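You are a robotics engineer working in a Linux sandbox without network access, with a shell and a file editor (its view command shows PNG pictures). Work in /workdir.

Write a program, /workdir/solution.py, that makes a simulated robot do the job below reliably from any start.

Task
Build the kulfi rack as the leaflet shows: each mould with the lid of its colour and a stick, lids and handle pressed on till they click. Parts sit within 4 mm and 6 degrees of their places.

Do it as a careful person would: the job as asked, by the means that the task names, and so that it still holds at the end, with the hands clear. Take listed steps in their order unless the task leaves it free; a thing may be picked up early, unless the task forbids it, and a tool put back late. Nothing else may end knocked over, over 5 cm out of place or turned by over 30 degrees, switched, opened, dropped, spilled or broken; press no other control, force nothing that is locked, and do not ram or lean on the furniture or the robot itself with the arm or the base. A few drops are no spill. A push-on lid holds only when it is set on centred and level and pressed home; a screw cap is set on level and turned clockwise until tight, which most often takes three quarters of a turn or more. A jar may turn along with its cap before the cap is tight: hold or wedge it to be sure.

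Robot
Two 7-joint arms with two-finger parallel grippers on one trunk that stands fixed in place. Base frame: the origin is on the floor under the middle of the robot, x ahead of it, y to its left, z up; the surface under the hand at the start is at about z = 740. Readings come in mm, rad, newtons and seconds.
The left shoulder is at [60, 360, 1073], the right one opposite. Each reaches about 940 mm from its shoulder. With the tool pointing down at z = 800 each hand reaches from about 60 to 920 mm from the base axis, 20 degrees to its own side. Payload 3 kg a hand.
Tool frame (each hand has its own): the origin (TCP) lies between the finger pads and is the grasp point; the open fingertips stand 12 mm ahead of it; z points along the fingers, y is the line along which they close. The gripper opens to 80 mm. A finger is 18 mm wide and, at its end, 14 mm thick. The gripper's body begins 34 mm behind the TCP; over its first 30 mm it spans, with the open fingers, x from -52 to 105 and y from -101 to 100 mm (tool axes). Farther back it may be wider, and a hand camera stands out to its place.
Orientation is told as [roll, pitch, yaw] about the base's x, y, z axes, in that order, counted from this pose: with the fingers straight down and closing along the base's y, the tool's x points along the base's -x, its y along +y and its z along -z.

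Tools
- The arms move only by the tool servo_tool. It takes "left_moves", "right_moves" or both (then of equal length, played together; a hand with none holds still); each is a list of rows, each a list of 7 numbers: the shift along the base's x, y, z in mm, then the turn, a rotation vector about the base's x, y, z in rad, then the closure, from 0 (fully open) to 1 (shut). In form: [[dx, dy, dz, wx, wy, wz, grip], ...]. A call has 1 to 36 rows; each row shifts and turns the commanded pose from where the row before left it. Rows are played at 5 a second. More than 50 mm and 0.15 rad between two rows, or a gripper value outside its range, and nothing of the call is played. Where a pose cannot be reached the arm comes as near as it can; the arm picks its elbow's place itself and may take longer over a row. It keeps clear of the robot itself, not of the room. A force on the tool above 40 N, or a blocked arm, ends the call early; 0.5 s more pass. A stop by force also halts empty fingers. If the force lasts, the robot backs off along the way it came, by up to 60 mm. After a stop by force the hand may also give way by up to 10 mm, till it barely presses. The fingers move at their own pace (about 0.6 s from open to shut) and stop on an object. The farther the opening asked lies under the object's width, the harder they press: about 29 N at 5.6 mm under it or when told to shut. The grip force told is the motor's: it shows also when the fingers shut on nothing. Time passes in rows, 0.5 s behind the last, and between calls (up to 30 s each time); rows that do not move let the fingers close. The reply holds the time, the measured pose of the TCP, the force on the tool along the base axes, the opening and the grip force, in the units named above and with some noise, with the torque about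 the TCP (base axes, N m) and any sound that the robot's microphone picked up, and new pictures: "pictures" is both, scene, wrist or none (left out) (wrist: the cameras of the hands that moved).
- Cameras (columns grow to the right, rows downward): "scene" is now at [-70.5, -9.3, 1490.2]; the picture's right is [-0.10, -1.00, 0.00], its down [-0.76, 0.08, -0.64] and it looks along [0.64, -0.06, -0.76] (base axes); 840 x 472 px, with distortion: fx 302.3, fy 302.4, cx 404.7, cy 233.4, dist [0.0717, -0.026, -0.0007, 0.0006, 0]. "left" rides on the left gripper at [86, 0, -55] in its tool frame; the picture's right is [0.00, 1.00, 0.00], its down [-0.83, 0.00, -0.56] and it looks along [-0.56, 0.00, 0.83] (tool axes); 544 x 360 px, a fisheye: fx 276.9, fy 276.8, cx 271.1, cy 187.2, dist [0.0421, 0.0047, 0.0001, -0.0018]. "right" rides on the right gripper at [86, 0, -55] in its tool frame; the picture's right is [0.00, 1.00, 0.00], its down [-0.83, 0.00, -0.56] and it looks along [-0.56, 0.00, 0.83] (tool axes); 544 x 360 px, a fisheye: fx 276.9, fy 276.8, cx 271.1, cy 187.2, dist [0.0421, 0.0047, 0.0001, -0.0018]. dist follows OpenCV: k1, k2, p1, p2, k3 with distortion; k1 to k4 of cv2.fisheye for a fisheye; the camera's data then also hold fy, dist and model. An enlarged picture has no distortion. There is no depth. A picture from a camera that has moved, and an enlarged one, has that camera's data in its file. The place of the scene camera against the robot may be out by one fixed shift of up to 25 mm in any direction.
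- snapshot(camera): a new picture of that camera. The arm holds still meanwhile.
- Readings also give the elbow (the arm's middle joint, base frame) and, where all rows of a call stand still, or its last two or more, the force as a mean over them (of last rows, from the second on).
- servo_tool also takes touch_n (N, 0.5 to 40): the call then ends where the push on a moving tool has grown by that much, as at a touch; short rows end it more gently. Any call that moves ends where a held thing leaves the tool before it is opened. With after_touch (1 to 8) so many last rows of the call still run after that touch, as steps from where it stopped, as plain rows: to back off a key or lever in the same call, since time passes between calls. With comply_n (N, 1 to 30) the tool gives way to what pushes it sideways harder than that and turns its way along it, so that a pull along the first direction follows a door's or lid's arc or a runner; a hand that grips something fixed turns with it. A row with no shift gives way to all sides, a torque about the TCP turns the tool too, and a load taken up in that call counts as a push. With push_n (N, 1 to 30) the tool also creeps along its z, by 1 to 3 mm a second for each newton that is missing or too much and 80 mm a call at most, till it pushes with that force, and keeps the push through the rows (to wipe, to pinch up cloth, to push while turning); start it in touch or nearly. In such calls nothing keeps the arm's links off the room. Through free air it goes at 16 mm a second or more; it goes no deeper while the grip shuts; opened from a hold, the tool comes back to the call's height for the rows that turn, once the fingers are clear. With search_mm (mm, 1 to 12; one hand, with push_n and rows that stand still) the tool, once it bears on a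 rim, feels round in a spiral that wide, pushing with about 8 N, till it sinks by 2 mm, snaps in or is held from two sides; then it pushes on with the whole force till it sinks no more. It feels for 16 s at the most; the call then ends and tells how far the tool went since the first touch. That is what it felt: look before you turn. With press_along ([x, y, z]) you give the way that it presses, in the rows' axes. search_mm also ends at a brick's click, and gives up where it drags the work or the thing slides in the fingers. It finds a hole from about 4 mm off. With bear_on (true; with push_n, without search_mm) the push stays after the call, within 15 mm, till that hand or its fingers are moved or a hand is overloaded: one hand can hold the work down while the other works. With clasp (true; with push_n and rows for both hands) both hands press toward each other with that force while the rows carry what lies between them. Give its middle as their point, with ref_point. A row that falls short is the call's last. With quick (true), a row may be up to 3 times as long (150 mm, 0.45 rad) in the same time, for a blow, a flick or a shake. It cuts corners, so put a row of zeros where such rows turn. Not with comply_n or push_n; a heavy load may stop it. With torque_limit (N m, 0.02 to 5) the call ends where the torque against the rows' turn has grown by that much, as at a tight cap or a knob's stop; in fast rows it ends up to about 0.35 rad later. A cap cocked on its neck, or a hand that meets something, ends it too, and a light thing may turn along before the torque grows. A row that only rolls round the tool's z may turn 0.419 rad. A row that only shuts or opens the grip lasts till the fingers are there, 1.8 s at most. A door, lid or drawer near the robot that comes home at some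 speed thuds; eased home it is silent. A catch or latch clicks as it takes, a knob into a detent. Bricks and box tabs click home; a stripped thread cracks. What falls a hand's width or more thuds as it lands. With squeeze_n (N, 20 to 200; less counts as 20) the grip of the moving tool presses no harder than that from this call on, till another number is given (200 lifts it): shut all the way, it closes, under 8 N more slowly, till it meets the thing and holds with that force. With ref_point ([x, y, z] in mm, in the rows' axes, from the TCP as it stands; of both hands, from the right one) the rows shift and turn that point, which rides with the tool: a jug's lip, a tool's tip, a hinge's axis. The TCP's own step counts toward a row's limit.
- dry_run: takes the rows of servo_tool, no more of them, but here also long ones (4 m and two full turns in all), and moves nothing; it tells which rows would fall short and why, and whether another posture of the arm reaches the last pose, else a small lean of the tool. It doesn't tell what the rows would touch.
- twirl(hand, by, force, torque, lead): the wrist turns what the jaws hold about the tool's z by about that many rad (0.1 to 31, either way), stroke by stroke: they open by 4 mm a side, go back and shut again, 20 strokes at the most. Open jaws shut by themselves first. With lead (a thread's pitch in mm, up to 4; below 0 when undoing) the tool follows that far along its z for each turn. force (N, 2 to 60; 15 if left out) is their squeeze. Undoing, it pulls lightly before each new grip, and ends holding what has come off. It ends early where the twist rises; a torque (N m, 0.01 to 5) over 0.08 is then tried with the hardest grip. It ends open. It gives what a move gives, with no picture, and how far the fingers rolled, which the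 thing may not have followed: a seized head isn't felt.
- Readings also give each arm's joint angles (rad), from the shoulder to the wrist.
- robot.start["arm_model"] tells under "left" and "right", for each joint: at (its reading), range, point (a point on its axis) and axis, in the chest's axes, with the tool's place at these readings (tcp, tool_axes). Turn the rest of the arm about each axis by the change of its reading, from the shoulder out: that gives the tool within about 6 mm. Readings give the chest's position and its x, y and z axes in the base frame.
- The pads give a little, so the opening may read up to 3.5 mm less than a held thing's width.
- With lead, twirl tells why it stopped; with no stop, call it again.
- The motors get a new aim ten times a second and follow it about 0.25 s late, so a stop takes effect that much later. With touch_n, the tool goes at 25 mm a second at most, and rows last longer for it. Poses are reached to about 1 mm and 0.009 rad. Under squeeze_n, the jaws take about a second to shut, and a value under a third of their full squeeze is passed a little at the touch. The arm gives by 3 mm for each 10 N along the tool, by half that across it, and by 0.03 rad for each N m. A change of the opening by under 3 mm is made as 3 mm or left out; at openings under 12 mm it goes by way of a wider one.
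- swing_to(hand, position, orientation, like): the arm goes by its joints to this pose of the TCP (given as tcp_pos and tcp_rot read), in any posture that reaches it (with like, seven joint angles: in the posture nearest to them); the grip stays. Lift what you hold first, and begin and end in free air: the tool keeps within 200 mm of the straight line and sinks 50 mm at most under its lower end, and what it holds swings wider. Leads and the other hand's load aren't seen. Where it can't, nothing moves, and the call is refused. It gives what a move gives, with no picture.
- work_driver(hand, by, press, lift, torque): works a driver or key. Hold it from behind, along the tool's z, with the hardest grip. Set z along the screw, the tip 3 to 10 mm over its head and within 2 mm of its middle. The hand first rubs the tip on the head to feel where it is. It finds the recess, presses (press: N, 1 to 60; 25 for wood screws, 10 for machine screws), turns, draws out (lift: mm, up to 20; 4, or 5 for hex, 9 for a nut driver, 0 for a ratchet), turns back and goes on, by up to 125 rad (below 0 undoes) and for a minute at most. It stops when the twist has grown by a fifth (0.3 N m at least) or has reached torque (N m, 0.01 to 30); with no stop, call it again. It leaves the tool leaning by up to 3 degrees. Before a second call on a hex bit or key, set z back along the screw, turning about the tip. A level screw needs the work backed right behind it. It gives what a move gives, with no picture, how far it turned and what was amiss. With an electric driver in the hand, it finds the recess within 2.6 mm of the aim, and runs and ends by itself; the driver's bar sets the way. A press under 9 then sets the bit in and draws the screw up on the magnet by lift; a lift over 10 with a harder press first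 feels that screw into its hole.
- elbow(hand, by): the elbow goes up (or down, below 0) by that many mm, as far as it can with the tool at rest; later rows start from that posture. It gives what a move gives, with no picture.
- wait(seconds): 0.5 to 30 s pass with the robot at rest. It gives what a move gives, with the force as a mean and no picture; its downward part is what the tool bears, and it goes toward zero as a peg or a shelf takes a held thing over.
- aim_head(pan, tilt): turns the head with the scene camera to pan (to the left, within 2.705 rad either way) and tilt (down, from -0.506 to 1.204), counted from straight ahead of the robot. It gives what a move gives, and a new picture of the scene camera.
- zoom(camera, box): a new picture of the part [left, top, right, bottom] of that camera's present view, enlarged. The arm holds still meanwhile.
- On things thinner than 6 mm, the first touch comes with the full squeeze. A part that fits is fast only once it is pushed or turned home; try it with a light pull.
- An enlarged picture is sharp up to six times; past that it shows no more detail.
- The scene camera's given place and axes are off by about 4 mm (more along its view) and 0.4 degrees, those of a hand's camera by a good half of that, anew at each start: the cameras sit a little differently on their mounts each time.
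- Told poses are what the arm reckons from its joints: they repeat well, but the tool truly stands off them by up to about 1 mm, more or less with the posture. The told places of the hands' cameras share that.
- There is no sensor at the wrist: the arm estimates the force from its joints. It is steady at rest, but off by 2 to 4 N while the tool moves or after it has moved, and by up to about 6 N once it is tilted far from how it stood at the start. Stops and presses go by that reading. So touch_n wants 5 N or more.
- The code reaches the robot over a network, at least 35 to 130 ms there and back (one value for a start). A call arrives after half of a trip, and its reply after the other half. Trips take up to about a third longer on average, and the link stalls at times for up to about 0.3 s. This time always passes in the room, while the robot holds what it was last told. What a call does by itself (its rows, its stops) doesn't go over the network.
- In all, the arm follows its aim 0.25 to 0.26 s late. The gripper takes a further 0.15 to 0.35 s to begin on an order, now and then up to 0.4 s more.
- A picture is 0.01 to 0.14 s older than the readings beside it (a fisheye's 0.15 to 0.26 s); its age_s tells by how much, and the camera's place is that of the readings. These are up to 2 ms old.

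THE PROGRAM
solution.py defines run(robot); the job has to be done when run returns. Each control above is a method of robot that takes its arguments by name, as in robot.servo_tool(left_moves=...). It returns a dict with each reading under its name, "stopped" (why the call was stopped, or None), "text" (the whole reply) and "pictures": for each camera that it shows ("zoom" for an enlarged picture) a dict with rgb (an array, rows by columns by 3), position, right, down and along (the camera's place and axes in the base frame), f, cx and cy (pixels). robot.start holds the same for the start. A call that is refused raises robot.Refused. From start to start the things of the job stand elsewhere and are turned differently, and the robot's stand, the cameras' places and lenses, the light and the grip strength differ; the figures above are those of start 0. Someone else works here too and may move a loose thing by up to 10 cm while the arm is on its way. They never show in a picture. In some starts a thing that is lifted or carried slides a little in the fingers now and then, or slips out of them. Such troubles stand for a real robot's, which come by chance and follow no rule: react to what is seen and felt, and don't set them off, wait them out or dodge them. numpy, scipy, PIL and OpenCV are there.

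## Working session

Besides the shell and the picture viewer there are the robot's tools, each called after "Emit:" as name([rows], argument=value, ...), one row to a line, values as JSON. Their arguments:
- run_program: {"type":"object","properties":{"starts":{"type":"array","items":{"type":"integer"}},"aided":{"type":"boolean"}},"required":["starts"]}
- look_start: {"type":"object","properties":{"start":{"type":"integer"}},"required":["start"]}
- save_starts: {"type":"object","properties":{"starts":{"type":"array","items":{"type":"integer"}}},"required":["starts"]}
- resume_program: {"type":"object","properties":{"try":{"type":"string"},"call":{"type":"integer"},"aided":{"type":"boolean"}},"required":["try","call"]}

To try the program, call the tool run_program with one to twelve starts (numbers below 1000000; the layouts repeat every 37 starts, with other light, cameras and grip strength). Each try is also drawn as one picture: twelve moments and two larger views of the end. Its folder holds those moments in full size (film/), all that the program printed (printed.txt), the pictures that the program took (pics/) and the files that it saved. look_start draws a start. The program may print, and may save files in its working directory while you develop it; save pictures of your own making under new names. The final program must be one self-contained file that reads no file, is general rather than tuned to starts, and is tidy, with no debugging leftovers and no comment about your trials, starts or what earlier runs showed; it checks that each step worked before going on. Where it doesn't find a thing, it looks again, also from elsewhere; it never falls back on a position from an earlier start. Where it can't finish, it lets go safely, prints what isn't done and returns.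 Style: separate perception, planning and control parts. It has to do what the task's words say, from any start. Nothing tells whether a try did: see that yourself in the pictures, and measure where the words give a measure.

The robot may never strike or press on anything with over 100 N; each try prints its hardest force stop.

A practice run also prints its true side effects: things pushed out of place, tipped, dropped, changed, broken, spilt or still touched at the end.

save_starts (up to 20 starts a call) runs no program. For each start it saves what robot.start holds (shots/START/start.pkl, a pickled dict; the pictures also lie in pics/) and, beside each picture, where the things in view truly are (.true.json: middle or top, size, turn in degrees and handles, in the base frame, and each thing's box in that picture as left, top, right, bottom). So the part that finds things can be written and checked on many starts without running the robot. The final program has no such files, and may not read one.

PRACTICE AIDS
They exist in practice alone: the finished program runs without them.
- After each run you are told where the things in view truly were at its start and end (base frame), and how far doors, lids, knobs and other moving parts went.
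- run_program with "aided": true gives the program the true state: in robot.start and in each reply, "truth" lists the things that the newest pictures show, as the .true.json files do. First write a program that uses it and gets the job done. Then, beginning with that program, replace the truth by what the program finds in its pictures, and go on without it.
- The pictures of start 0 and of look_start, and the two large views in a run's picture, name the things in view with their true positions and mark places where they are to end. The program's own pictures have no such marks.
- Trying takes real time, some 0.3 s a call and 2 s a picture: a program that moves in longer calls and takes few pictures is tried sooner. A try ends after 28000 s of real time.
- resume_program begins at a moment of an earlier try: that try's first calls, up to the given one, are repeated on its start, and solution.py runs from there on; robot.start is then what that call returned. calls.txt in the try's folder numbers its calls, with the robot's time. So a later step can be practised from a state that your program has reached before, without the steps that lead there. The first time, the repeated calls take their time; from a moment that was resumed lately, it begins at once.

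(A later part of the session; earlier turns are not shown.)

```bash
cd /workdir; cat src/d_plan.py
```

```text
# ======================================================================================
# Planning: what an arm can reach, and where it may go
# ======================================================================================

SIDES = {"left": 1, "right": -1}
OTHER = {"left": "right", "right": "left"}
FINGERS_DOWN = np.diag([-1.0, 1, -1, 1])
UPPER_ARM, FOREARM, WRIST_OFFSET, WRIST_TO_TCP = 326.6, 392.8, 88.0, 207.0
FOREARM_KINK = 12 * DEG
ARM_RADIUS, WRIST_BULGE = 56, 75
HAND_CAMERA = (86, 0, -55)
MEETING = (470, 0, 1150)    # where one hand gives a part to the other
SWEEP = 65      # length of the straight way by which a hand comes to a part and leaves it


def shoulder_of(side):
    return np.array([60.0, 360.0 * SIDES[side], 1073.0])


def nearest_first(point):
    """The sides, beginning with that of the arm that is nearer to a point."""
    return sorted(SIDES, key=lambda side: np.linalg.norm(point - shoulder_of(side)))


def excess(*terms):
    """The sum of the squares of those terms that are above zero."""
    return (np.maximum(terms, 0) ** 2).sum(0)


def posture(side, tools):
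    """Rough posture of an arm, elbow up: flange, wrist, elbow and the wrist's three angles."""
    shoulder, axis, across = shoulder_of(side), tools[..., :3, 2], tools[..., :3, 0]
    flange = tools[..., :3, 3] - WRIST_TO_TCP * axis
    inward = shoulder + 150 * UP - flange
    back = unit(inward - dot(inward, axis)[..., None] * axis)
    wrist = flange + WRIST_OFFSET * back
    span, along = np.linalg.norm(wrist - shoulder, axis=-1, keepdims=True), unit(wrist - shoulder)
    ahead = np.clip((span ** 2 + UPPER_ARM ** 2 - FOREARM ** 2) / (2 * span), -300, UPPER_ARM)
    normal = unit(np.cross(UP, along))
    aside = np.sqrt(UPPER_ARM ** 2 - ahead ** 2)
    elbow = shoulder + ahead * along + aside * np.cross(along, normal)
    line = unit(wrist - elbow)
    forearm = np.cos(FOREARM_KINK) * line + np.sin(FOREARM_KINK) * np.cross(normal, line)
    twist = np.arccos(np.clip(dot(np.cross(axis, back), normal), -1, 1))
    bend = np.arctan2(-dot(forearm, back), dot(forearm, axis))
    roll = np.arctan2(-dot(np.cross(back, across), axis), dot(back, across))
    return flange, wrist, elbow, (twist, bend, wrap(roll + 45 * DEG * SIDES[side]))


def heading(side, tools):
    """The tool's turn about the vertical, counted so that the wrist needs no full turn."""
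    offset = tools[..., :3, 3] - shoulder_of(side)
    near = np.arctan2(offset[..., 1], offset[..., 0]) - 45 * DEG * SIDES[side]
    near += posture(side, tools)[3][2]
    turn = np.arctan2(-tools[..., 1, 0] - tools[..., 0, 1], tools[..., 1, 1] - tools[..., 0, 0])
    return near + wrap(turn - near)


def strain(side, tools):
    """How awkward tool poses are for an arm; infinite where they are out of reach."""
    flange, wrist, _, angles = posture(side, tools)
    twist, bend, roll = np.array(angles) / DEG
    axis, offset = tools[..., :3, 2], wrist - shoulder_of(side)
    span, outward = np.linalg.norm(offset, axis=-1), unit(offset * (1, 1, 0))
    tilt = np.arccos(np.clip(-axis[..., 2], -1, 1)) / DEG
    cost = excess((span - 650) / 22, (320 - dot(offset, outward)) / 30, (twist - 90) / 25,
                  -bend / 10, (abs(roll) - 125) / 20, abs(roll) / 170, tilt / 35,
                  abs(dot(axis, np.cross(UP, outward))) / 0.45, -dot(axis, outward) / 0.4,
                  (100 - SIDES[side] * tools[..., 1, 3]) / 170)
    within = (span > 230) & (span < UPPER_ARM + FOREARM - 1) & (tilt < 95)
    within &= np.linalg.norm(flange - shoulder_of(side) * (1, -1, 1), axis=-1) > 190
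    return np.where(within & (twist < 150) & (bend > -25) & (abs(roll) < 158), cost, np.inf)


def between(side, start, goal, shares):
    """Poses on the way from start to goal: straight, but not too close by the shoulder."""
    ends = []
    for pose in (start, goal):
        turn = heading(side, pose)
        tilt = Rotation.from_matrix((upright(0, 0, 0, -turn) @ pose @ FINGERS_DOWN)[:3, :3])
        ends.append(np.r_[pose[:3, 3] - shoulder_of(side), turn, tilt.as_rotvec()])
    rows = ends[0] + np.asarray(shares)[:, None] * (ends[1] - ends[0])
    least = np.interp(shares, (0, 1), [min(np.hypot(*end[:2]), 380) for end in ends])
    rows[:, :2] *= np.maximum(least / np.hypot(*rows[:, :2].T), 1)[:, None]
    poses = np.tile(np.eye(4), (len(rows), 1, 1))
    turns = Rotation.from_rotvec(rows[:, 3:4] * UP) * Rotation.from_rotvec(rows[:, 4:])
    poses[:, :3, :3], poses[:, :3, 3] = turns.as_matrix(), rows[:, :3] + shoulder_of(side)
    return poses @ FINGERS_DOWN


def in_steps(side, start, goal, length, turn, gently=False):
    """The way from start to goal in steps of at most this length and this turn."""
    fine = np.linspace(0, 1, 41)
    poses = between(side, start, goal, fine)
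    lengths = np.linalg.norm(np.diff(poses[:, :3, 3], axis=0), axis=1)
    turns = Rotation.from_matrix(poses[1:, :3, :3] @ poses[:-1, :3, :3].transpose(0, 2, 1))
    efforts = np.r_[0, np.cumsum(np.maximum(lengths / length, turns.magnitude() / turn))]
    shares = np.linspace(0, 1, int(efforts[-1] * (np.pi / 2 if gently else 1)) + 2)[1:]
    if gently:
        shares = (1 - np.cos(np.pi * shares)) / 2
    return list(between(side, start, goal, np.interp(shares * efforts[-1], efforts, fine)))


def plane_gaps(tool, opening, plane=ON_TABLE):
    """How far the nearest corner of the fingers, and of the rest of the hand, is from a plane."""
    tool = np.linalg.inv(plane) @ tool
    return [(carry(tool, boxes.mean(1))[:, 2]
             - (boxes[:, 1] - boxes[:, 0]) / 2 @ abs(tool[2, :3])).min()
            for boxes in (finger_boxes(opening), HAND_BODY)]


class Obstacles:
    """What a hand has to keep clear of: the wall, and the things as a cloud of small balls."""

    def __init__(self, world, *left_out):
        things, self.wall = world.others(*left_out), world.wall
        self.balls = np.vstack([thing.balls() for thing in things] + [[0, 0, 0, 0]])
        self.tree = cKDTree(self.balls[:, :3])
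        self.unsure = any(thing.lost for thing in things)

    def hand_gaps(self, tool, opening, way=None):
        """Least distance of the fingers and of the hand's body, also as they leave by a way."""
        balls = self.balls[self.tree.query_ball_point(carry(tool, (0, 0, -110)), 260)]
        if way is not None:
            ahead = balls[(balls[:, :3] - tool[:3, 3]) @ way > 20]
            balls = np.vstack([balls] + [ahead - np.r_[gone * way, 0] for gone in (18, 40, SWEEP)])
        local = inside_frame(tool, balls[:, :3])
        close = (abs(local - (28, 0, -140)) < (105, 125, 175)).all(1)
        to_wall = np.minimum(plane_gaps(tool, opening, self.wall), 40)
        return [np.min(box_distance(boxes, local[close]) - balls[close, 3], initial=most)
                for boxes, most in zip((finger_boxes(opening), HAND_BODY), to_wall)]

    def gaps(self, points):
        """How far each point is from the nearest thing or from the wall."""
        return np.minimum(self.tree.query(points)[0], inside_frame(self.wall, points)[..., 2])

    def arm_gap(self, side, tool):
        flange, wrist, elbow, _ = posture(side, tool)
        hinge = WRIST_BULGE * unit(np.cross(tool[:3, 2], wrist - flange))
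        spine = np.vstack([flange, wrist + hinge, wrist - hinge, np.linspace(wrist, elbow, 8)])
        return min(self.gaps(spine).min(), spine[:, 2].min() - TABLE) - ARM_RADIUS

    def crowding(self, side, tool, opening, way):
        """How tight it is for a hand that comes and leaves by this way; infinite if too tight."""
        fingers, body = self.hand_gaps(tool, opening, way)
        low, arm = plane_gaps(tool, opening)[1], self.arm_gap(side, tool)
        if fingers < 1 or body < 2.5 or low < 8 or arm < 0:
            return np.inf
        return excess((14 - fingers) / 4.5, (16 - body) / 4.5, (45 - low) / 18, (55 - arm) / 12)

    def let_pass(self, side, tool, opening, load):
        """Whether the hand may travel here. The load is a thing posed in the tool's frame."""
        lowest, headroom = plane_gaps(tool, opening)[0], 95
        if load is not None:
            balls = replace(load, pose=tool @ load.pose).balls()
            lowest, headroom = min(lowest, balls[:, 2].min() - TABLE), 50
            if np.min(self.gaps(balls[:, :3]) - balls[:, 3]) < 16:
                return False
        return (lowest > (150 if self.unsure else headroom)
                and min(self.hand_gaps(tool, opening)) > 14 and self.arm_gap(side, tool) > 17)


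def plan_route(side, start, goal, obstacles, opening, load=None):
    """Corner poses of the lowest clear way: straight up, across and straight down."""
    for level in [*np.arange(min(start[2, 3], goal[2, 3]), 1200, 15), 1200]:
        rise, fall = [raised(pose, max(level - pose[2, 3], 0)) for pose in (start, goal)]
        way = [rise, *in_steps(side, rise, fall, 15, 0.12)]
        if all(obstacles.let_pass(side, tool, opening, load) for tool in way):
            break
    return [rise, fall, goal]


def at_most(count, plans):
    return itertools.islice(plans, count)


def by_cost(plan):
    return plan.cost


def best_first(candidates, work_out):
    """Yields plans by rising cost. Each candidate begins with a cost that its plan can't beat."""
    ready = []
    for candidate in sorted(candidates, key=lambda candidate: candidate[0]):
        if candidate[0] == np.inf:
            break
        while ready and ready[0].cost <= candidate[0]:
            yield ready.pop(0)
        plan = work_out(*candidate)
        if plan is not None and plan.cost < np.inf:
            ready = sorted([*ready, plan], key=by_cost)
    yield from ready


@dataclass
class Lookout:
    cost: float
    side: str
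    tool: np.ndarray


def plan_lookouts(point, sides, obstacles, blockers, eyes, opening, load):
    """Poses from which a hand's camera sees a point from another side than these eyes did.

    The sides are the arms that may go, each with a cost of its own.
    """
    def work_out(cost, side, tool):
        sight_line = np.linspace(carry(tool, HAND_CAMERA), point + 25 * UP, 100)
        if any(thing.contains(sight_line).any() for thing in blockers):
            cost += 40
        if obstacles.let_pass(side, tool, opening, load):
            return Lookout(cost + obstacles.crowding(side, tool, opening, UP), side, tool)
        return None

    used = np.array([np.arctan2(eye[1] - point[1], eye[0] - point[0]) for eye in eyes])
    yaws = [yaw for yaw in np.arange(0, 360, 20) * DEG
            if all(abs(wrap(yaw + np.pi - used)) > 50 * DEG)]
    stands = [(back / 25 + (height - 235) / 20,
               upright(*point[:2], TABLE + height, yaw) @ FINGERS_DOWN @ make_pose((back, 0, 0)))
              for yaw, back, height in itertools.product(yaws, (40, 115, 190), (235, 310))]
    return best_first([(cost + sides[side] + strain(side, tool), side, tool)
                       for side in sides for cost, tool in stands], work_out)


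# ======================================================================================
# Planning: how a part is taken and set down
# ======================================================================================

@dataclass(eq=False)
class Grip:
    """A way to hold a part: the tool's pose and the line that the pads press on, in its frame."""
    pose: np.ndarray
    line: np.ndarray
    width: float            # between the closed fingers
    opening: float          # between the fingers as they come and leave
    slants: bool = False    # whether they may come and leave along their length
    passes: bool = False    # whether the other hand has to go on with the part
    cost: float = 0.0

    @property
    def boxes(self):
        """The room that the hand takes up as it shuts and opens, in the tool's frame."""
        return np.vstack([finger_boxes(self.width), finger_boxes(self.opening), HAND_BODY])

    def bite(self, pose):
        """How much of the line lies well inside the pads if the tool has this pose."""
        x, _, z = inside_frame(pose, self.line).T
        return np.clip(np.minimum(9 - abs(x), 10 - abs(z - 2)) / 4, 0, 1).sum()


def grips_on(shape, frame, line, width, opening, pitches, rolls=(0,), shallow=0, **traits):
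    """The grips about a frame that leave the hand's body clear of the part itself.

    Slanting fingers stop short of the frame's origin by up to the shallow length.
    """
    line = np.linspace(*line, int(np.linalg.norm(np.subtract(*line))) + 1)
    grips = []
    for pitch, roll in itertools.product(np.radians(pitches), np.radians(rolls)):
        pose = (frame @ make_pose(turn=(roll, 0, 0)) @ make_pose(turn=(0, pitch, 0))
                @ FINGERS_DOWN @ make_pose((0, 0, -shallow * abs(np.sin(pitch)))))
        gaps = box_distance(HAND_BODY, inside_frame(pose, shape.balls[:, :3])) - shape.balls[:, 3]
        if gaps.min() > 3:
            grips.append(Grip(pose, line, width, opening, **traits))
    return grips


def grips_on_axis(shape, height, low, high, width, opening, pitches=range(-91, 92, 7), **more):
    return grips_on(shape, upright(0, 0, height), [(0, 0, low), (0, 0, high)], width, opening,
                    pitches, **more)


def spins(step):
    return np.array([upright(0, 0, 0, turn * DEG) for turn in np.arange(0, 360, step)])


@dataclass(eq=False)
class Kind:
    """How a kind of part is taken and put in."""
    shape: Shape
    grips: list
    spins: np.ndarray       # the turns that leave the part as it is
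    rests: list             # the stances in which it may be put aside
    depth: float            # by which it goes into its seat
    hover: float            # height over its seat from which both are looked at
    slack: float = 3.0      # by which it may stand high before it is pressed
    snaps: bool = False

    @property
    def top_grips(self):
        """The grips that take the part from its top, the straightest first."""
        return sorted(self.grips, key=lambda grip: grip.pose[2, 2])[:5]


LAST_RESORT = 35    # the cost of a way to take a part that will hardly bring it to its seat
STICK_WIDTH = 4.9
FROM_THE_TOP = range(-56, 57, 7)
FROM_THE_SIDE = (*range(-91, -56, 7), *range(63, 92, 7))
BY_THE_FOOT = (-112, -105, -98, -91, -84, 98, 105)
BAR = [(-40, 0, BAR_HEIGHT), (40, 0, BAR_HEIGHT)]
SOCKET = [(PIN_PLACES[1], 0, 1), (PIN_PLACES[1], 0, 21)]

POSTS = Kind(
    POST,
    grips_on_axis(POST, 4, 2, 16, 12, 32, BY_THE_FOOT, passes=True)
    + grips_on_axis(POST, 40, 17, 47, 18, 36, FROM_THE_TOP)
    + grips_on_axis(POST, 40, 17, 47, 18, 36, FROM_THE_SIDE, cost=LAST_RESORT),
    spins(7.5), [POST_STANDING, POST_LYING], depth=16, hover=45)
DECKS = Kind(
    DECK,
    [grip for x in (0, -54, 54)
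     for grip in grips_on(DECK, upright(x, 0, 4, np.pi / 2), [(x, 0, 0), (x, 0, 5)], 14.3, 30,
                          np.arange(-35, 36, 3.5), slants=True, cost=abs(x) / 3)],
    spins(180), [DECK_FLAT], depth=18, hover=50)
MOULDS = Kind(
    MOULD,
    grips_on_axis(MOULD, 36, 0, 58, 35, 58, BY_THE_FOOT, passes=True, cost=10)
< truncated lines 317-444 >
...   """The ways to take the thing, with no goal yet, the best first."""
        return best_first(self.options, lambda _, side, grip: self.taking(side, grip))

    def transfers(self, goal, onward=0.0):
        """The transfers to a goal, the best first. A mere rest has the cost of going onward."""
        def placer(side, grip):
            return (OTHER[side], self.kind.top_grips[0]) if grip.passes else (side, grip)

        def work_out(_, side, grip):
            plan, (side, grip) = self.taking(side, grip), placer(side, grip)
            if plan is None:
                return None
            hold, start = plan.hold, plan.pick.tool
            if plan.grip.passes:
                hold, start = np.linalg.inv(grip.pose), make_pose(MEETING) @ FINGERS_DOWN
            for place in plan_placings(side, self.kind, grip, hold, start, goal, self.obstacles):
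                return replace(plan, cost=onward + plan.cost + place.cost, goal=goal, place=place,
                               aside=onward > 0)
            return None

        return best_first([(onward + cost + self.least_strain(*placer(*how), goal), *how)
                           for cost, *how in self.options if cost < np.inf], work_out)

    def detours(self, world, goal):
        """The transfers to rests from which the goal can be reached, the best first."""
        rests = []
        for pose in rest_poses(world, self.thing, goal, self.obstacles) * any(self.takings()):
            onward = Pickup(replace(self.thing, pose=pose), self.obstacles, Counter())
            rests += [(plan.cost + 15, pose) for plan in at_most(1, onward.transfers(goal))]
        rests.sort(key=lambda rest: rest[0])
        return heapq.merge(*[self.transfers(pose, cost) for cost, pose in rests[:24]], key=by_cost)


def is_free(thing, obstacles):
    """Whether a hand has room enough to take a thing."""
    plans = Pickup(thing, obstacles, Counter()).takings()
    return any(plan.cost < LAST_RESORT for plan in at_most(1, plans))


def free_places(world, thing, turned, goal, obstacles):
    """A few poses, turned as given, in which a thing has room on the table near its goal."""
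    steps = np.arange(-450, 451, 18)
    places = spread(goal[0, 3] + steps, goal[1, 3] + steps, [0])
    places = places[world.overhang(places) < 0]
    outline = carry(turned, thing.shape.balls[:, :3])
    points = places[:, None] + outline[::max(1, len(outline) // 40)]
    room = obstacles.gaps(points).min(1)
    merit = np.minimum(room, 90) - 0.1 * np.linalg.norm((places - goal[:3, 3])[:, :2], axis=1)
    merit[(room < 16) | (world.overhang(points).max(1) > 15)] = -np.inf
    for _ in range(4):
        best = merit.argmax()
        if merit[best] > -np.inf:
            yield shifted(turned, places[best])
        merit[np.linalg.norm(places - places[best], axis=1) < 110] = -np.inf


def rest_poses(world, thing, goal, obstacles):
    """Poses in which a thing can be put aside on the table."""
    return [pose for stance in KINDS[thing.shape].rests
            for yaw in yaw_of(goal) + np.arange(0, stance.turn or 0.1, 30 * DEG)
            for pose in free_places(world, thing, upright(0, 0, 0, yaw) @ stance.rest, goal,
                                    obstacles)]


def plan_handovers(side, load, grip):
    """Poses of both tools in which a part passes from this side's hand to the other.

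    The load is posed in the tool that gives it. Each pair of poses comes with the taker's grip.
    """
    tips = np.array([make_pose(MEETING, (SIDES[side] * tip * DEG, 0, 0))
                     for tip in range(30, 111, 10)])
    poses = (tips[:, None] @ spins(15)).reshape(-1, 4, 4)
    gives, options = poses @ np.linalg.inv(load.pose), []
    for top_grip in KINDS[load.shape].top_grips:
        taker = np.vstack([spread(*np.linspace(*box, 7).T) for box in top_grip.boxes])
        for take in spins(15) @ top_grip.pose:
            room = box_distance(grip.boxes, carry(load.pose @ take, taker)).min()
            if room > 5:
                costs = strain(side, gives) + strain(OTHER[side], poses @ take)
                options += zip(costs + excess((20 - room) / 4), gives, poses @ take,
                               itertools.repeat(top_grip))
    options.sort(key=lambda option: option[0])
    return [option[1:] for option in options if option[0] < np.inf]


# ======================================================================================
# Planning: raking a part out of a tight place, with a stick
# ======================================================================================

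CELL = 2.5          # of the maps of the table
RUN_UP = 12         # how far from a part the rake comes down
RAKE_HOVER = 120    # the height from which it comes down
SKEWS = np.radians([-18, 0, 18])
RAKE_LEANS = [make_pose(turn=lean * DEG * np.array([np.cos(a), np.sin(a), 0]))
              for lean in (0, 15, 28, 40) for a in np.arange(0, 360 if lean else 1, 45) * DEG]


def can_be_raked(thing):
    return thing.shape.round and bool(thing.points[:, 2].max() < TABLE + 65)


def discs_of(thing):
    """A round part as seen from above: the centres and the radii of a row of discs."""
    wall = thing.shape.solids[0].wall
    radius, length = wall[:, 1].max(), wall[-1, 0]
    if abs(thing.pose[2, 2]) > 0.7:
        return thing.middle[None], np.array([radius])
    levels = np.linspace(0.7 * radius, length - 0.7 * radius, 11)
    return carry(thing.pose, spread([0], [0], levels)), np.interp(levels, *wall.T)


class Floor:
    """Maps of the table round a part.

    They tell how far it is to what stops the part (clearance), to what stops a hand that takes it
    (room), and to a place with room all round (distance).
    """

    def __init__(self, world, thing):
        steps = CELL * np.arange(-160, 161)
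        self.corner = thing.middle[:2] + steps[0]
        places = spread(steps, steps, [0]).reshape(len(steps), -1, 3) + thing.middle * (1, 1, 0)
        others, balls = world.others(thing), thing.balls()
        self.level = max((balls[:, 2] - balls[:, 3]).min(), TABLE)
        to_wall, overhang = inside_frame(world.wall, places)[..., 2], world.overhang(places)
        taken = (to_wall < 0) | (overhang > 60)
        for other, level in itertools.product(others, np.linspace(self.level + 2.5,
                                                                  balls[:, 2].max(), 3)):
            taken |= other.contains(places + level * UP)
        self.clearance = CELL * (ndimage.distance_transform_edt(~taken) - 0.5
                                 - (ndimage.distance_transform_edt(taken) - 1) * taken)

        points = np.vstack([other.points for other in others])
        tall = points[abs(points[:, 2] - thing.middle[2] - 90) < 60, :2]
        self.room = np.minimum(cKDTree(tall).query(places[..., :2])[0], to_wall)
        room = np.min([self.room, 175 - overhang, self.clearance + 75], axis=0)
        span = np.min([np.linalg.norm((places - shoulder_of(side))[..., :2], axis=-1)
                       for side in SIDES], axis=0)
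        self.distance = 4 * np.maximum(125 - room, 0) + 2 * np.maximum(span - 680, 0)
        toll = 10 * CELL * (self.clearance < discs_of(thing)[1].min() - 3)
        lengths = CELL * np.hypot(*np.mgrid[-1:2, -1:2])
        for _ in steps[::2]:
            nearby = ndimage.grey_erosion(self.distance, structure=-lengths)
            self.distance = np.minimum(self.distance, nearby + toll)

    def read(self, chart, points):
        cells = np.moveaxis(points[..., :2] - self.corner, -1, 0) / CELL
        return ndimage.map_coordinates(chart, cells, order=1, mode="nearest")

    def lets_by(self, contact, track):
        """Whether a rake's tip can follow a track, as near to a wall as it meets the part."""
        needed = np.clip(self.read(self.clearance, contact[None]) - 1.5, -2, 2)
        return self.read(self.clearance, track).min() > needed

    def tightness(self, thing):
        """Roughly how much room a hand lacks that takes the part from above."""
        kind = KINDS[thing.shape]
        frames = thing.pose @ kind.spins @ make_pose(kind.grips[0].pose[:3, 3] * UP)
        frames = frames[abs(frames[:, 2, 1]) < 0.08][::1 + 3 * (abs(thing.pose[2, 2]) > 0.7)]
        across = frames[:, None, :3, 1] * np.linspace(-1, 1, 9)[:, None]
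        body = self.read(self.room, frames[:, None, :3, 3] + 85 * across) - 30
        fingers = self.read(self.clearance,
                            frames[:, None, :3, 3] + (kind.grips[0].opening / 2 + 7) * across) - 7
        return max(-np.minimum(body, fingers).min(1).max(), 0)

    def way_to_go(self, thing):
        distance = self.read(self.distance, discs_of(thing)[0]).mean()
        return min(distance, 8 * self.tightness(thing)) + 0.2 * distance


@dataclass
class Stroke:
    """A push on a part: where the rake meets it, which way and how far, and the part after it.

    The rake's pose is that of its tip, set down before the run-up.
    """
    cost: float
    contact: np.ndarray
    way: np.ndarray
    length: float
    after: Thing
    rake: np.ndarray = None

    def tool(self, hold):
        """The tool's pose before the run-up, if the rake has this pose in it."""
        tip = hold if hold[2, 2] < 0 else hold @ make_pose((0, 0, 125), (np.pi, 0, 0))
        return self.rake @ np.linalg.inv(tip)

    @property
    def shift(self):
        return ((self.contact - self.rake[:3, 3]) @ self.way + self.length) * self.way


def pushes_on(floor, thing):
    """Points at which to push a round part, each with the inward normal and the push's skew.

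    The end of a stick is pushed squarely, a little off a wall that it lies against.
    """
    centres, radii = discs_of(thing)
    if len(centres) == 1:
        return [(centres[0] - radii[0] * way, way, skew)
                for way in spins(15)[:, :3, 0] for skew in SKEWS]
    ends = carry(thing.pose, spread([0], [0], thing.shape.solids[0].wall[[0, -1], 0]))
    along = unit((ends[1] - ends[0]) * (1, 1, 0))
    sideways, skews = np.array([np.cross(UP, along), np.cross(along, UP)]), SKEWS
    if thing.shape is STICK:
        beside = floor.read(floor.clearance, ends[:, None] + 5 * sideways)
        ends, skews = ends + 1.5 * (beside < 1) @ -sideways, [0.0]
    return [(end, way, skew) for end, way in zip(ends, (along, -along)) for skew in skews] + [
        (centres[n] - radii[n] * way, way, skew)
        for n in (1, 5, 9) for way in sideways for skew in SKEWS]


def follow_push(floor, thing, contact, normal, skew):
    """Yields ever longer strokes that push a part so. It swings about the rake and along walls."""
    centres, radii = discs_of(thing)
    way = carry(upright(0, 0, 0, skew), normal)
    lever = (contact - centres.mean(0)) * (1, 1, 0)
    inertia = lever @ lever + centres[:, :2].var(0).sum() + radii.mean() ** 2 / 2
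    least = np.minimum(radii - 2, floor.read(floor.clearance, centres) - 0.5)
    least[least < radii - 7] = -np.inf
    turn = 0.0
    for length in range(5, 91, 5):
        turn += 5 * np.cross(carry(upright(0, 0, 0, turn), lever), way)[2] / inertia
        for turn in turn + np.array([0, 1, -1, 2, -2, 3.5, -3.5, 5, -5]) * DEG:
            motion = upright(*(contact + length * way), turn) @ make_pose(-contact)
            if all(floor.read(floor.clearance, carry(motion, centres)) > least):
                break
        else:
            return
        if (abs(skew - turn) > 35 * DEG
                or not floor.lets_by(contact, contact[None] + (length - 2.5) * way)):
            return
        yield Stroke(25 + 0.15 * length + 25 * abs(skew) + 15 * abs(turn), contact, way, length,
                     replace(thing, pose=motion @ thing.pose))


class Raking:
    """Plans how a part is pushed to where it can be taken.

    The rake is a stick, and the hold is its pose in the tool of the arm on this side.
    """

    def __init__(self, world, thing, rake, side, hold):
        self.thing, self.side, self.hold = thing, side, hold
        self.floor, self.obstacles = Floor(world, thing), Obstacles(world, thing, rake)

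    def rake_poses(self, stroke):
        """Yields the stroke with poses of the rake that keep it and the hand clear, best first."""
        def work_out(cost, rake):
            posed = replace(stroke, rake=rake)
            for share in (0, 0.5, 1):
                tool = shifted(posed.tool(self.hold), share * posed.shift)
                cost += self.obstacles.crowding(self.side, tool, STICK_WIDTH, UP) / 3
                if cost == np.inf:
                    return None
            return replace(posed, cost=stroke.cost + cost)

        height, candidates = stroke.contact[2] - self.floor.level, []
        run = np.arange(0, stroke.length + RUN_UP, 4)[:, None] * stroke.way
        rise = spread([0], [0], range(0, 160, 8))
        for lean in RAKE_LEANS:
            slope = lean[:3, 2] / lean[2, 2]
            run_up = RUN_UP + height * abs(slope @ stroke.way)
            rake = shifted(lean, stroke.contact - height * slope - run_up * stroke.way)
            shaft = carry(rake, spread([0], [0], range(16, 110, 6)))[:, None]
            if (self.floor.lets_by(stroke.contact, rake[:3, 3] + run) and
                    self.obstacles.gaps(shaft + np.vstack([run, rise, rise + run[-1]])).min() > 6):
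                tools = replace(stroke, rake=rake @ spins(15)).tool(self.hold)
                strains = [strain(self.side, shifted(tools, shift))
                           for shift in (0 * UP, RAKE_HOVER * UP, run[-1])]
                candidates += zip(np.max(strains, axis=0) + (lean_of(lean) / 0.25) ** 2,
                                  rake @ spins(15))
        return best_first(candidates, work_out)

    def strokes_on(self, thing):
        for push in pushes_on(self.floor, thing):
            yield from list(follow_push(self.floor, thing, *push))[::-3]

    def series(self):
        """Yields series of strokes after which the part can be taken, the likeliest first."""
        queue, seen, order = [], set(), itertools.count()

        def enter(strokes):
            cost = sum(map(by_cost, strokes)) + 1.5 * self.floor.way_to_go(strokes[-1].after)
            heapq.heappush(queue, (cost, next(order), strokes))

        for stroke in self.strokes_on(self.thing):
            enter([stroke])
        while queue and len(seen) < 100:
            *before, last = heapq.heappop(queue)[2]
            place = tuple(np.round(discs_of(last.after)[0][[0, -1], :2].ravel() / 12))
            if place in seen:
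                continue
            if last.rake is None:
                for stroke in at_most(1, self.rake_poses(last)):
                    enter([*before, stroke])
                continue
            seen.add(place)
            if self.floor.tightness(last.after) < 6 and is_free(last.after, self.obstacles):
                yield [*before, last]
            for stroke in self.strokes_on(last.after):
                enter([*before, last, stroke])
```

```bash
cd /workdir; cat runs/042_start150/calls.txt | cut -c1-150 | sed -n 140,400p | awk '{printf "%s:%s:%s ", $1,$2,$4}'; echo; ls runs/042_start150/pics | grep png | tr '\n' ' '; cat mont.py
```

```text
140:361.2:dry_run 141:365.0:servo_tool 142:365.1:zoom 143:365.8:dry_run 144:370.7:servo_tool 145:370.8:zoom 146:371.9:dry_run 147:374.7:servo_tool 148:374.7:zoom 149:384.3:dry_run 150:392.0:servo_tool 151:394.2:servo_tool 152:394.3:zoom 153:395.7:servo_tool 154:396.7:servo_tool 155:402.0:servo_tool 156:404.4:servo_tool 157:405.4:servo_tool 158:413.1:servo_tool 159:415.9:servo_tool 160:417.0:servo_tool 161:419.6:wait 162:419.7:dry_run 163:423.5:servo_tool 164:431.3:servo_tool 165:433.6:servo_tool 166:433.7:snapshot 167:436.6:dry_run 168:438.1:servo_tool 169:438.2:zoom 170:438.9:dry_run 171:443.9:servo_tool 172:444.0:zoom 173:444.9:dry_run 174:449.9:servo_tool 175:449.9:zoom 176:480.0:dry_run 177:487.8:servo_tool 178:490.0:servo_tool 179:490.0:zoom 180:491.6:servo_tool 181:496.9:servo_tool 182:499.3:servo_tool 183:500.3:servo_tool 184:508.0:servo_tool 185:511.8:servo_tool 186:513.0:servo_tool 187:515.5:wait 188:515.6:dry_run 189:519.4:servo_tool 190:527.2:servo_tool 191:529.6:servo_tool 192:529.6:snapshot 193:533.9:dry_run 194:535.5:servo_tool 195:535.5:zoom 196:536.2:dry_run 197:541.2:servo_tool 198:541.2:zoom 199:542.2:dry_run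 200:547.2:servo_tool 201:547.2:zoom 202:552.3:dry_run 203:560.0:servo_tool 204:562.2:servo_tool 205:562.2:zoom 206:563.8:servo_tool 207:569.1:servo_tool 208:571.5:servo_tool 209:572.6:servo_tool 210:580.4:servo_tool 211:583.2:servo_tool 212:584.3:servo_tool 213:586.9:wait 214:587.0:dry_run 215:590.8:servo_tool 216:598.6:servo_tool 217:601.0:servo_tool 218:601.0:snapshot 219:604.2:dry_run 220:605.8:servo_tool 221:605.8:zoom 222:606.6:dry_run 223:611.6:servo_tool 224:611.7:zoom 225:612.7:dry_run 226:617.6:servo_tool 227:617.7:zoom 228:627.3:dry_run 229:635.1:servo_tool 230:637.3:servo_tool 231:637.3:zoom 232:638.9:servo_tool 233:644.2:servo_tool 234:646.6:servo_tool 235:647.8:servo_tool 236:651.7:servo_tool 237:652.9:servo_tool 238:655.4:wait 239:655.6:dry_run 240:659.3:servo_tool 241:667.1:servo_tool 242:669.5:servo_tool 243:669.5:snapshot 244:673.2:dry_run 245:674.5:servo_tool 246:674.6:zoom 247:675.3:dry_run 248:680.3:servo_tool 249:680.4:zoom 250:696.7:dry_run 251:704.5:servo_tool 252:710.5:servo_tool 253:710.5:zoom 254:712.0:servo_tool 255:717.4:servo_tool 256:719.8:servo_tool 257:721.0:servo_tool 258:725.9:servo_tool 259:727.1:servo_tool 260:729.6:wait 261:729.8:dry_run 262:733.6:servo_tool 263:741.4:servo_tool 264:743.7:servo_tool 265:743.8:snapshot 266:746.5:dry_run 267:747.9:servo_tool 268:747.9:zoom 269:748.6:dry_run 270:753.6:servo_tool 271:753.6:zoom 272:778.9:dry_run 273:786.7:servo_tool 274:792.6:servo_tool 275:792.7:zoom 276:794.2:servo_tool 277:799.6:servo_tool 278:801.9:servo_tool 279:803.1:servo_tool 280:810.0:servo_tool 281:811.2:servo_tool 282:813.9:wait 283:814.0:dry_run 284:817.8:servo_tool 285:825.6:servo_tool 286:830.4:servo_tool 287:830.4:snapshot 288:833.5:dry_run 289:834.9:servo_tool 290:835.0:zoom 291:835.7:dry_run 292:840.7:servo_tool 293:840.8:zoom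 294:841.7:dry_run 295:844.5:servo_tool 296:844.6:zoom 297:874.6:dry_run 298:882.4:servo_tool 299:884.0:servo_tool 300:884.0:zoom 301:886.7:servo_tool 302:889.1:servo_tool 303:890.5:servo_tool 304:892.2:servo_tool 305:893.4:servo_tool 306:894.9:servo_tool 307:896.5:servo_tool 308:897.7:servo_tool 309:897.7:zoom 310:900.2:dry_run 311:930.2:dry_run 312:938.0:servo_tool 313:939.6:servo_tool 314:939.7:dry_run 315:970.7:servo_tool 316:974.3:servo_tool 317:976.3:swing_to 318:978.6:dry_run 319:982.5:servo_tool 320:982.6:dry_run 321:1012.7:dry_run 322:1043.6:servo_tool 323:1047.2:servo_tool 324:1048.0:swing_to 325:1050.1:dry_run 326:1054.1:servo_tool 327:1054.2:dry_run 328:1084.3:dry_run 329:1115.2:servo_tool 330:1118.8:servo_tool 331:1119.6:swing_to 332:1121.9:dry_run 333:1125.9:servo_tool 334:1126.0:dry_run 335:1156.0:dry_run 336:1187.0:servo_tool 337:1190.6:servo_tool 338:1191.4:swing_to 339:1193.7:dry_run 340:1197.7:servo_tool 341:1197.8:dry_run 342:1227.9:dry_run 343:1258.8:servo_tool 344:1262.4:servo_tool 345:1263.2:swing_to 346:1265.4:dry_run 347:1269.4:servo_tool 348:1269.5:dry_run 349:1299.5:dry_run 350:1330.5:servo_tool 351:1334.1:servo_tool 352:1334.9:swing_to 353:1337.2:dry_run 354:1341.1:servo_tool 355:1341.2:dry_run 356:1371.3:dry_run 357:1402.3:servo_tool 358:1405.8:servo_tool 359:1406.6:swing_to 360:1408.9:dry_run 361:1412.9:servo_tool 362:1413.0:dry_run 363:1443.0:dry_run 364:1474.0:servo_tool 365:1477.6:servo_tool 366:1478.3:swing_to 367:1480.7:dry_run 368:1484.7:servo_tool 369:1484.8:dry_run 370:1514.8:dry_run 371:1545.8:servo_tool 372:1549.4:servo_tool 373:1550.2:swing_to 374:1550.3:dry_run 375:1554.2:servo_tool 
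000_left.png 000_right.png 000_scene.png 009_scene.png 010_zoom.png 011_zoom.png 012_zoom.png 017_zoom.png 020_zoom.png 025_zoom.png 030_zoom.png 037_zoom.png 040_zoom.png 045_zoom.png 050_zoom.png 054_left.png 057_left.png 061_left.png 062_zoom.png 065_zoom.png 066_zoom.png 068_zoom.png 069_zoom.png 072_zoom.png 073_zoom.png 074_zoom.png 075_zoom.png 079_zoom.png 080_zoom.png 084_zoom.png 097_left.png 100_zoom.png 104_zoom.png 107_zoom.png 110_zoom.png 111_zoom.png 112_zoom.png 116_zoom.png 125_zoom.png 134_zoom.png 139_zoom.png 148_zoom.png 163_left.png 166_zoom.png 169_zoom.png 172_zoom.png 176_zoom.png 181_zoom.png 196_left.png 200_zoom.png 203_zoom.png 206_zoom.png 211_zoom.png 225_left.png 229_zoom.png 232_zoom.png 235_zoom.png 239_zoom.png 254_left.png 257_zoom.png 260_zoom.png 263_zoom.png 268_zoom.png 281_left.png 284_zoom.png 287_zoom.png 292_zoom.png 304_left.png 308_zoom.png 311_zoom.png 316_zoom.png 328_left.png 332_zoom.png 335_zoom.png 338_zoom.png 343_zoom.png 352_zoom.png import sys,cv2,numpy as np
def mont(files,out,cols=2,scale=1.0,label=True):
    ims=[cv2.imread(f) if isinstance(f,str) else f for f in files]
    ims=[cv2.resize(i,None,fx=scale,fy=scale,interpolation=cv2.INTER_AREA if scale<1 else cv2.INTER_CUBIC) if scale!=1 else i.copy() for i in ims]
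    h=max(i.shape[0] for i in ims); w=max(i.shape[1] for i in ims)
    rows=(len(ims)+cols-1)//cols
    M=np.zeros((rows*h,cols*w,3),np.uint8)
    for k,i in enumerate(ims):
        if label and isinstance(files[k],str): cv2.putText(i,files[k].split('/')[-1][:-4],(3,14),0,0.45,(0,255,255),1)
        M[k//cols*h:k//cols*h+i.shape[0],k%cols*w:k%cols*w+i.shape[1]]=i
    cv2.imwrite(out,M)
if __name__=='__main__':
    mont(sys.argv[4:],sys.argv[1],int(sys.argv[2]),float(sys.argv[3]))
```

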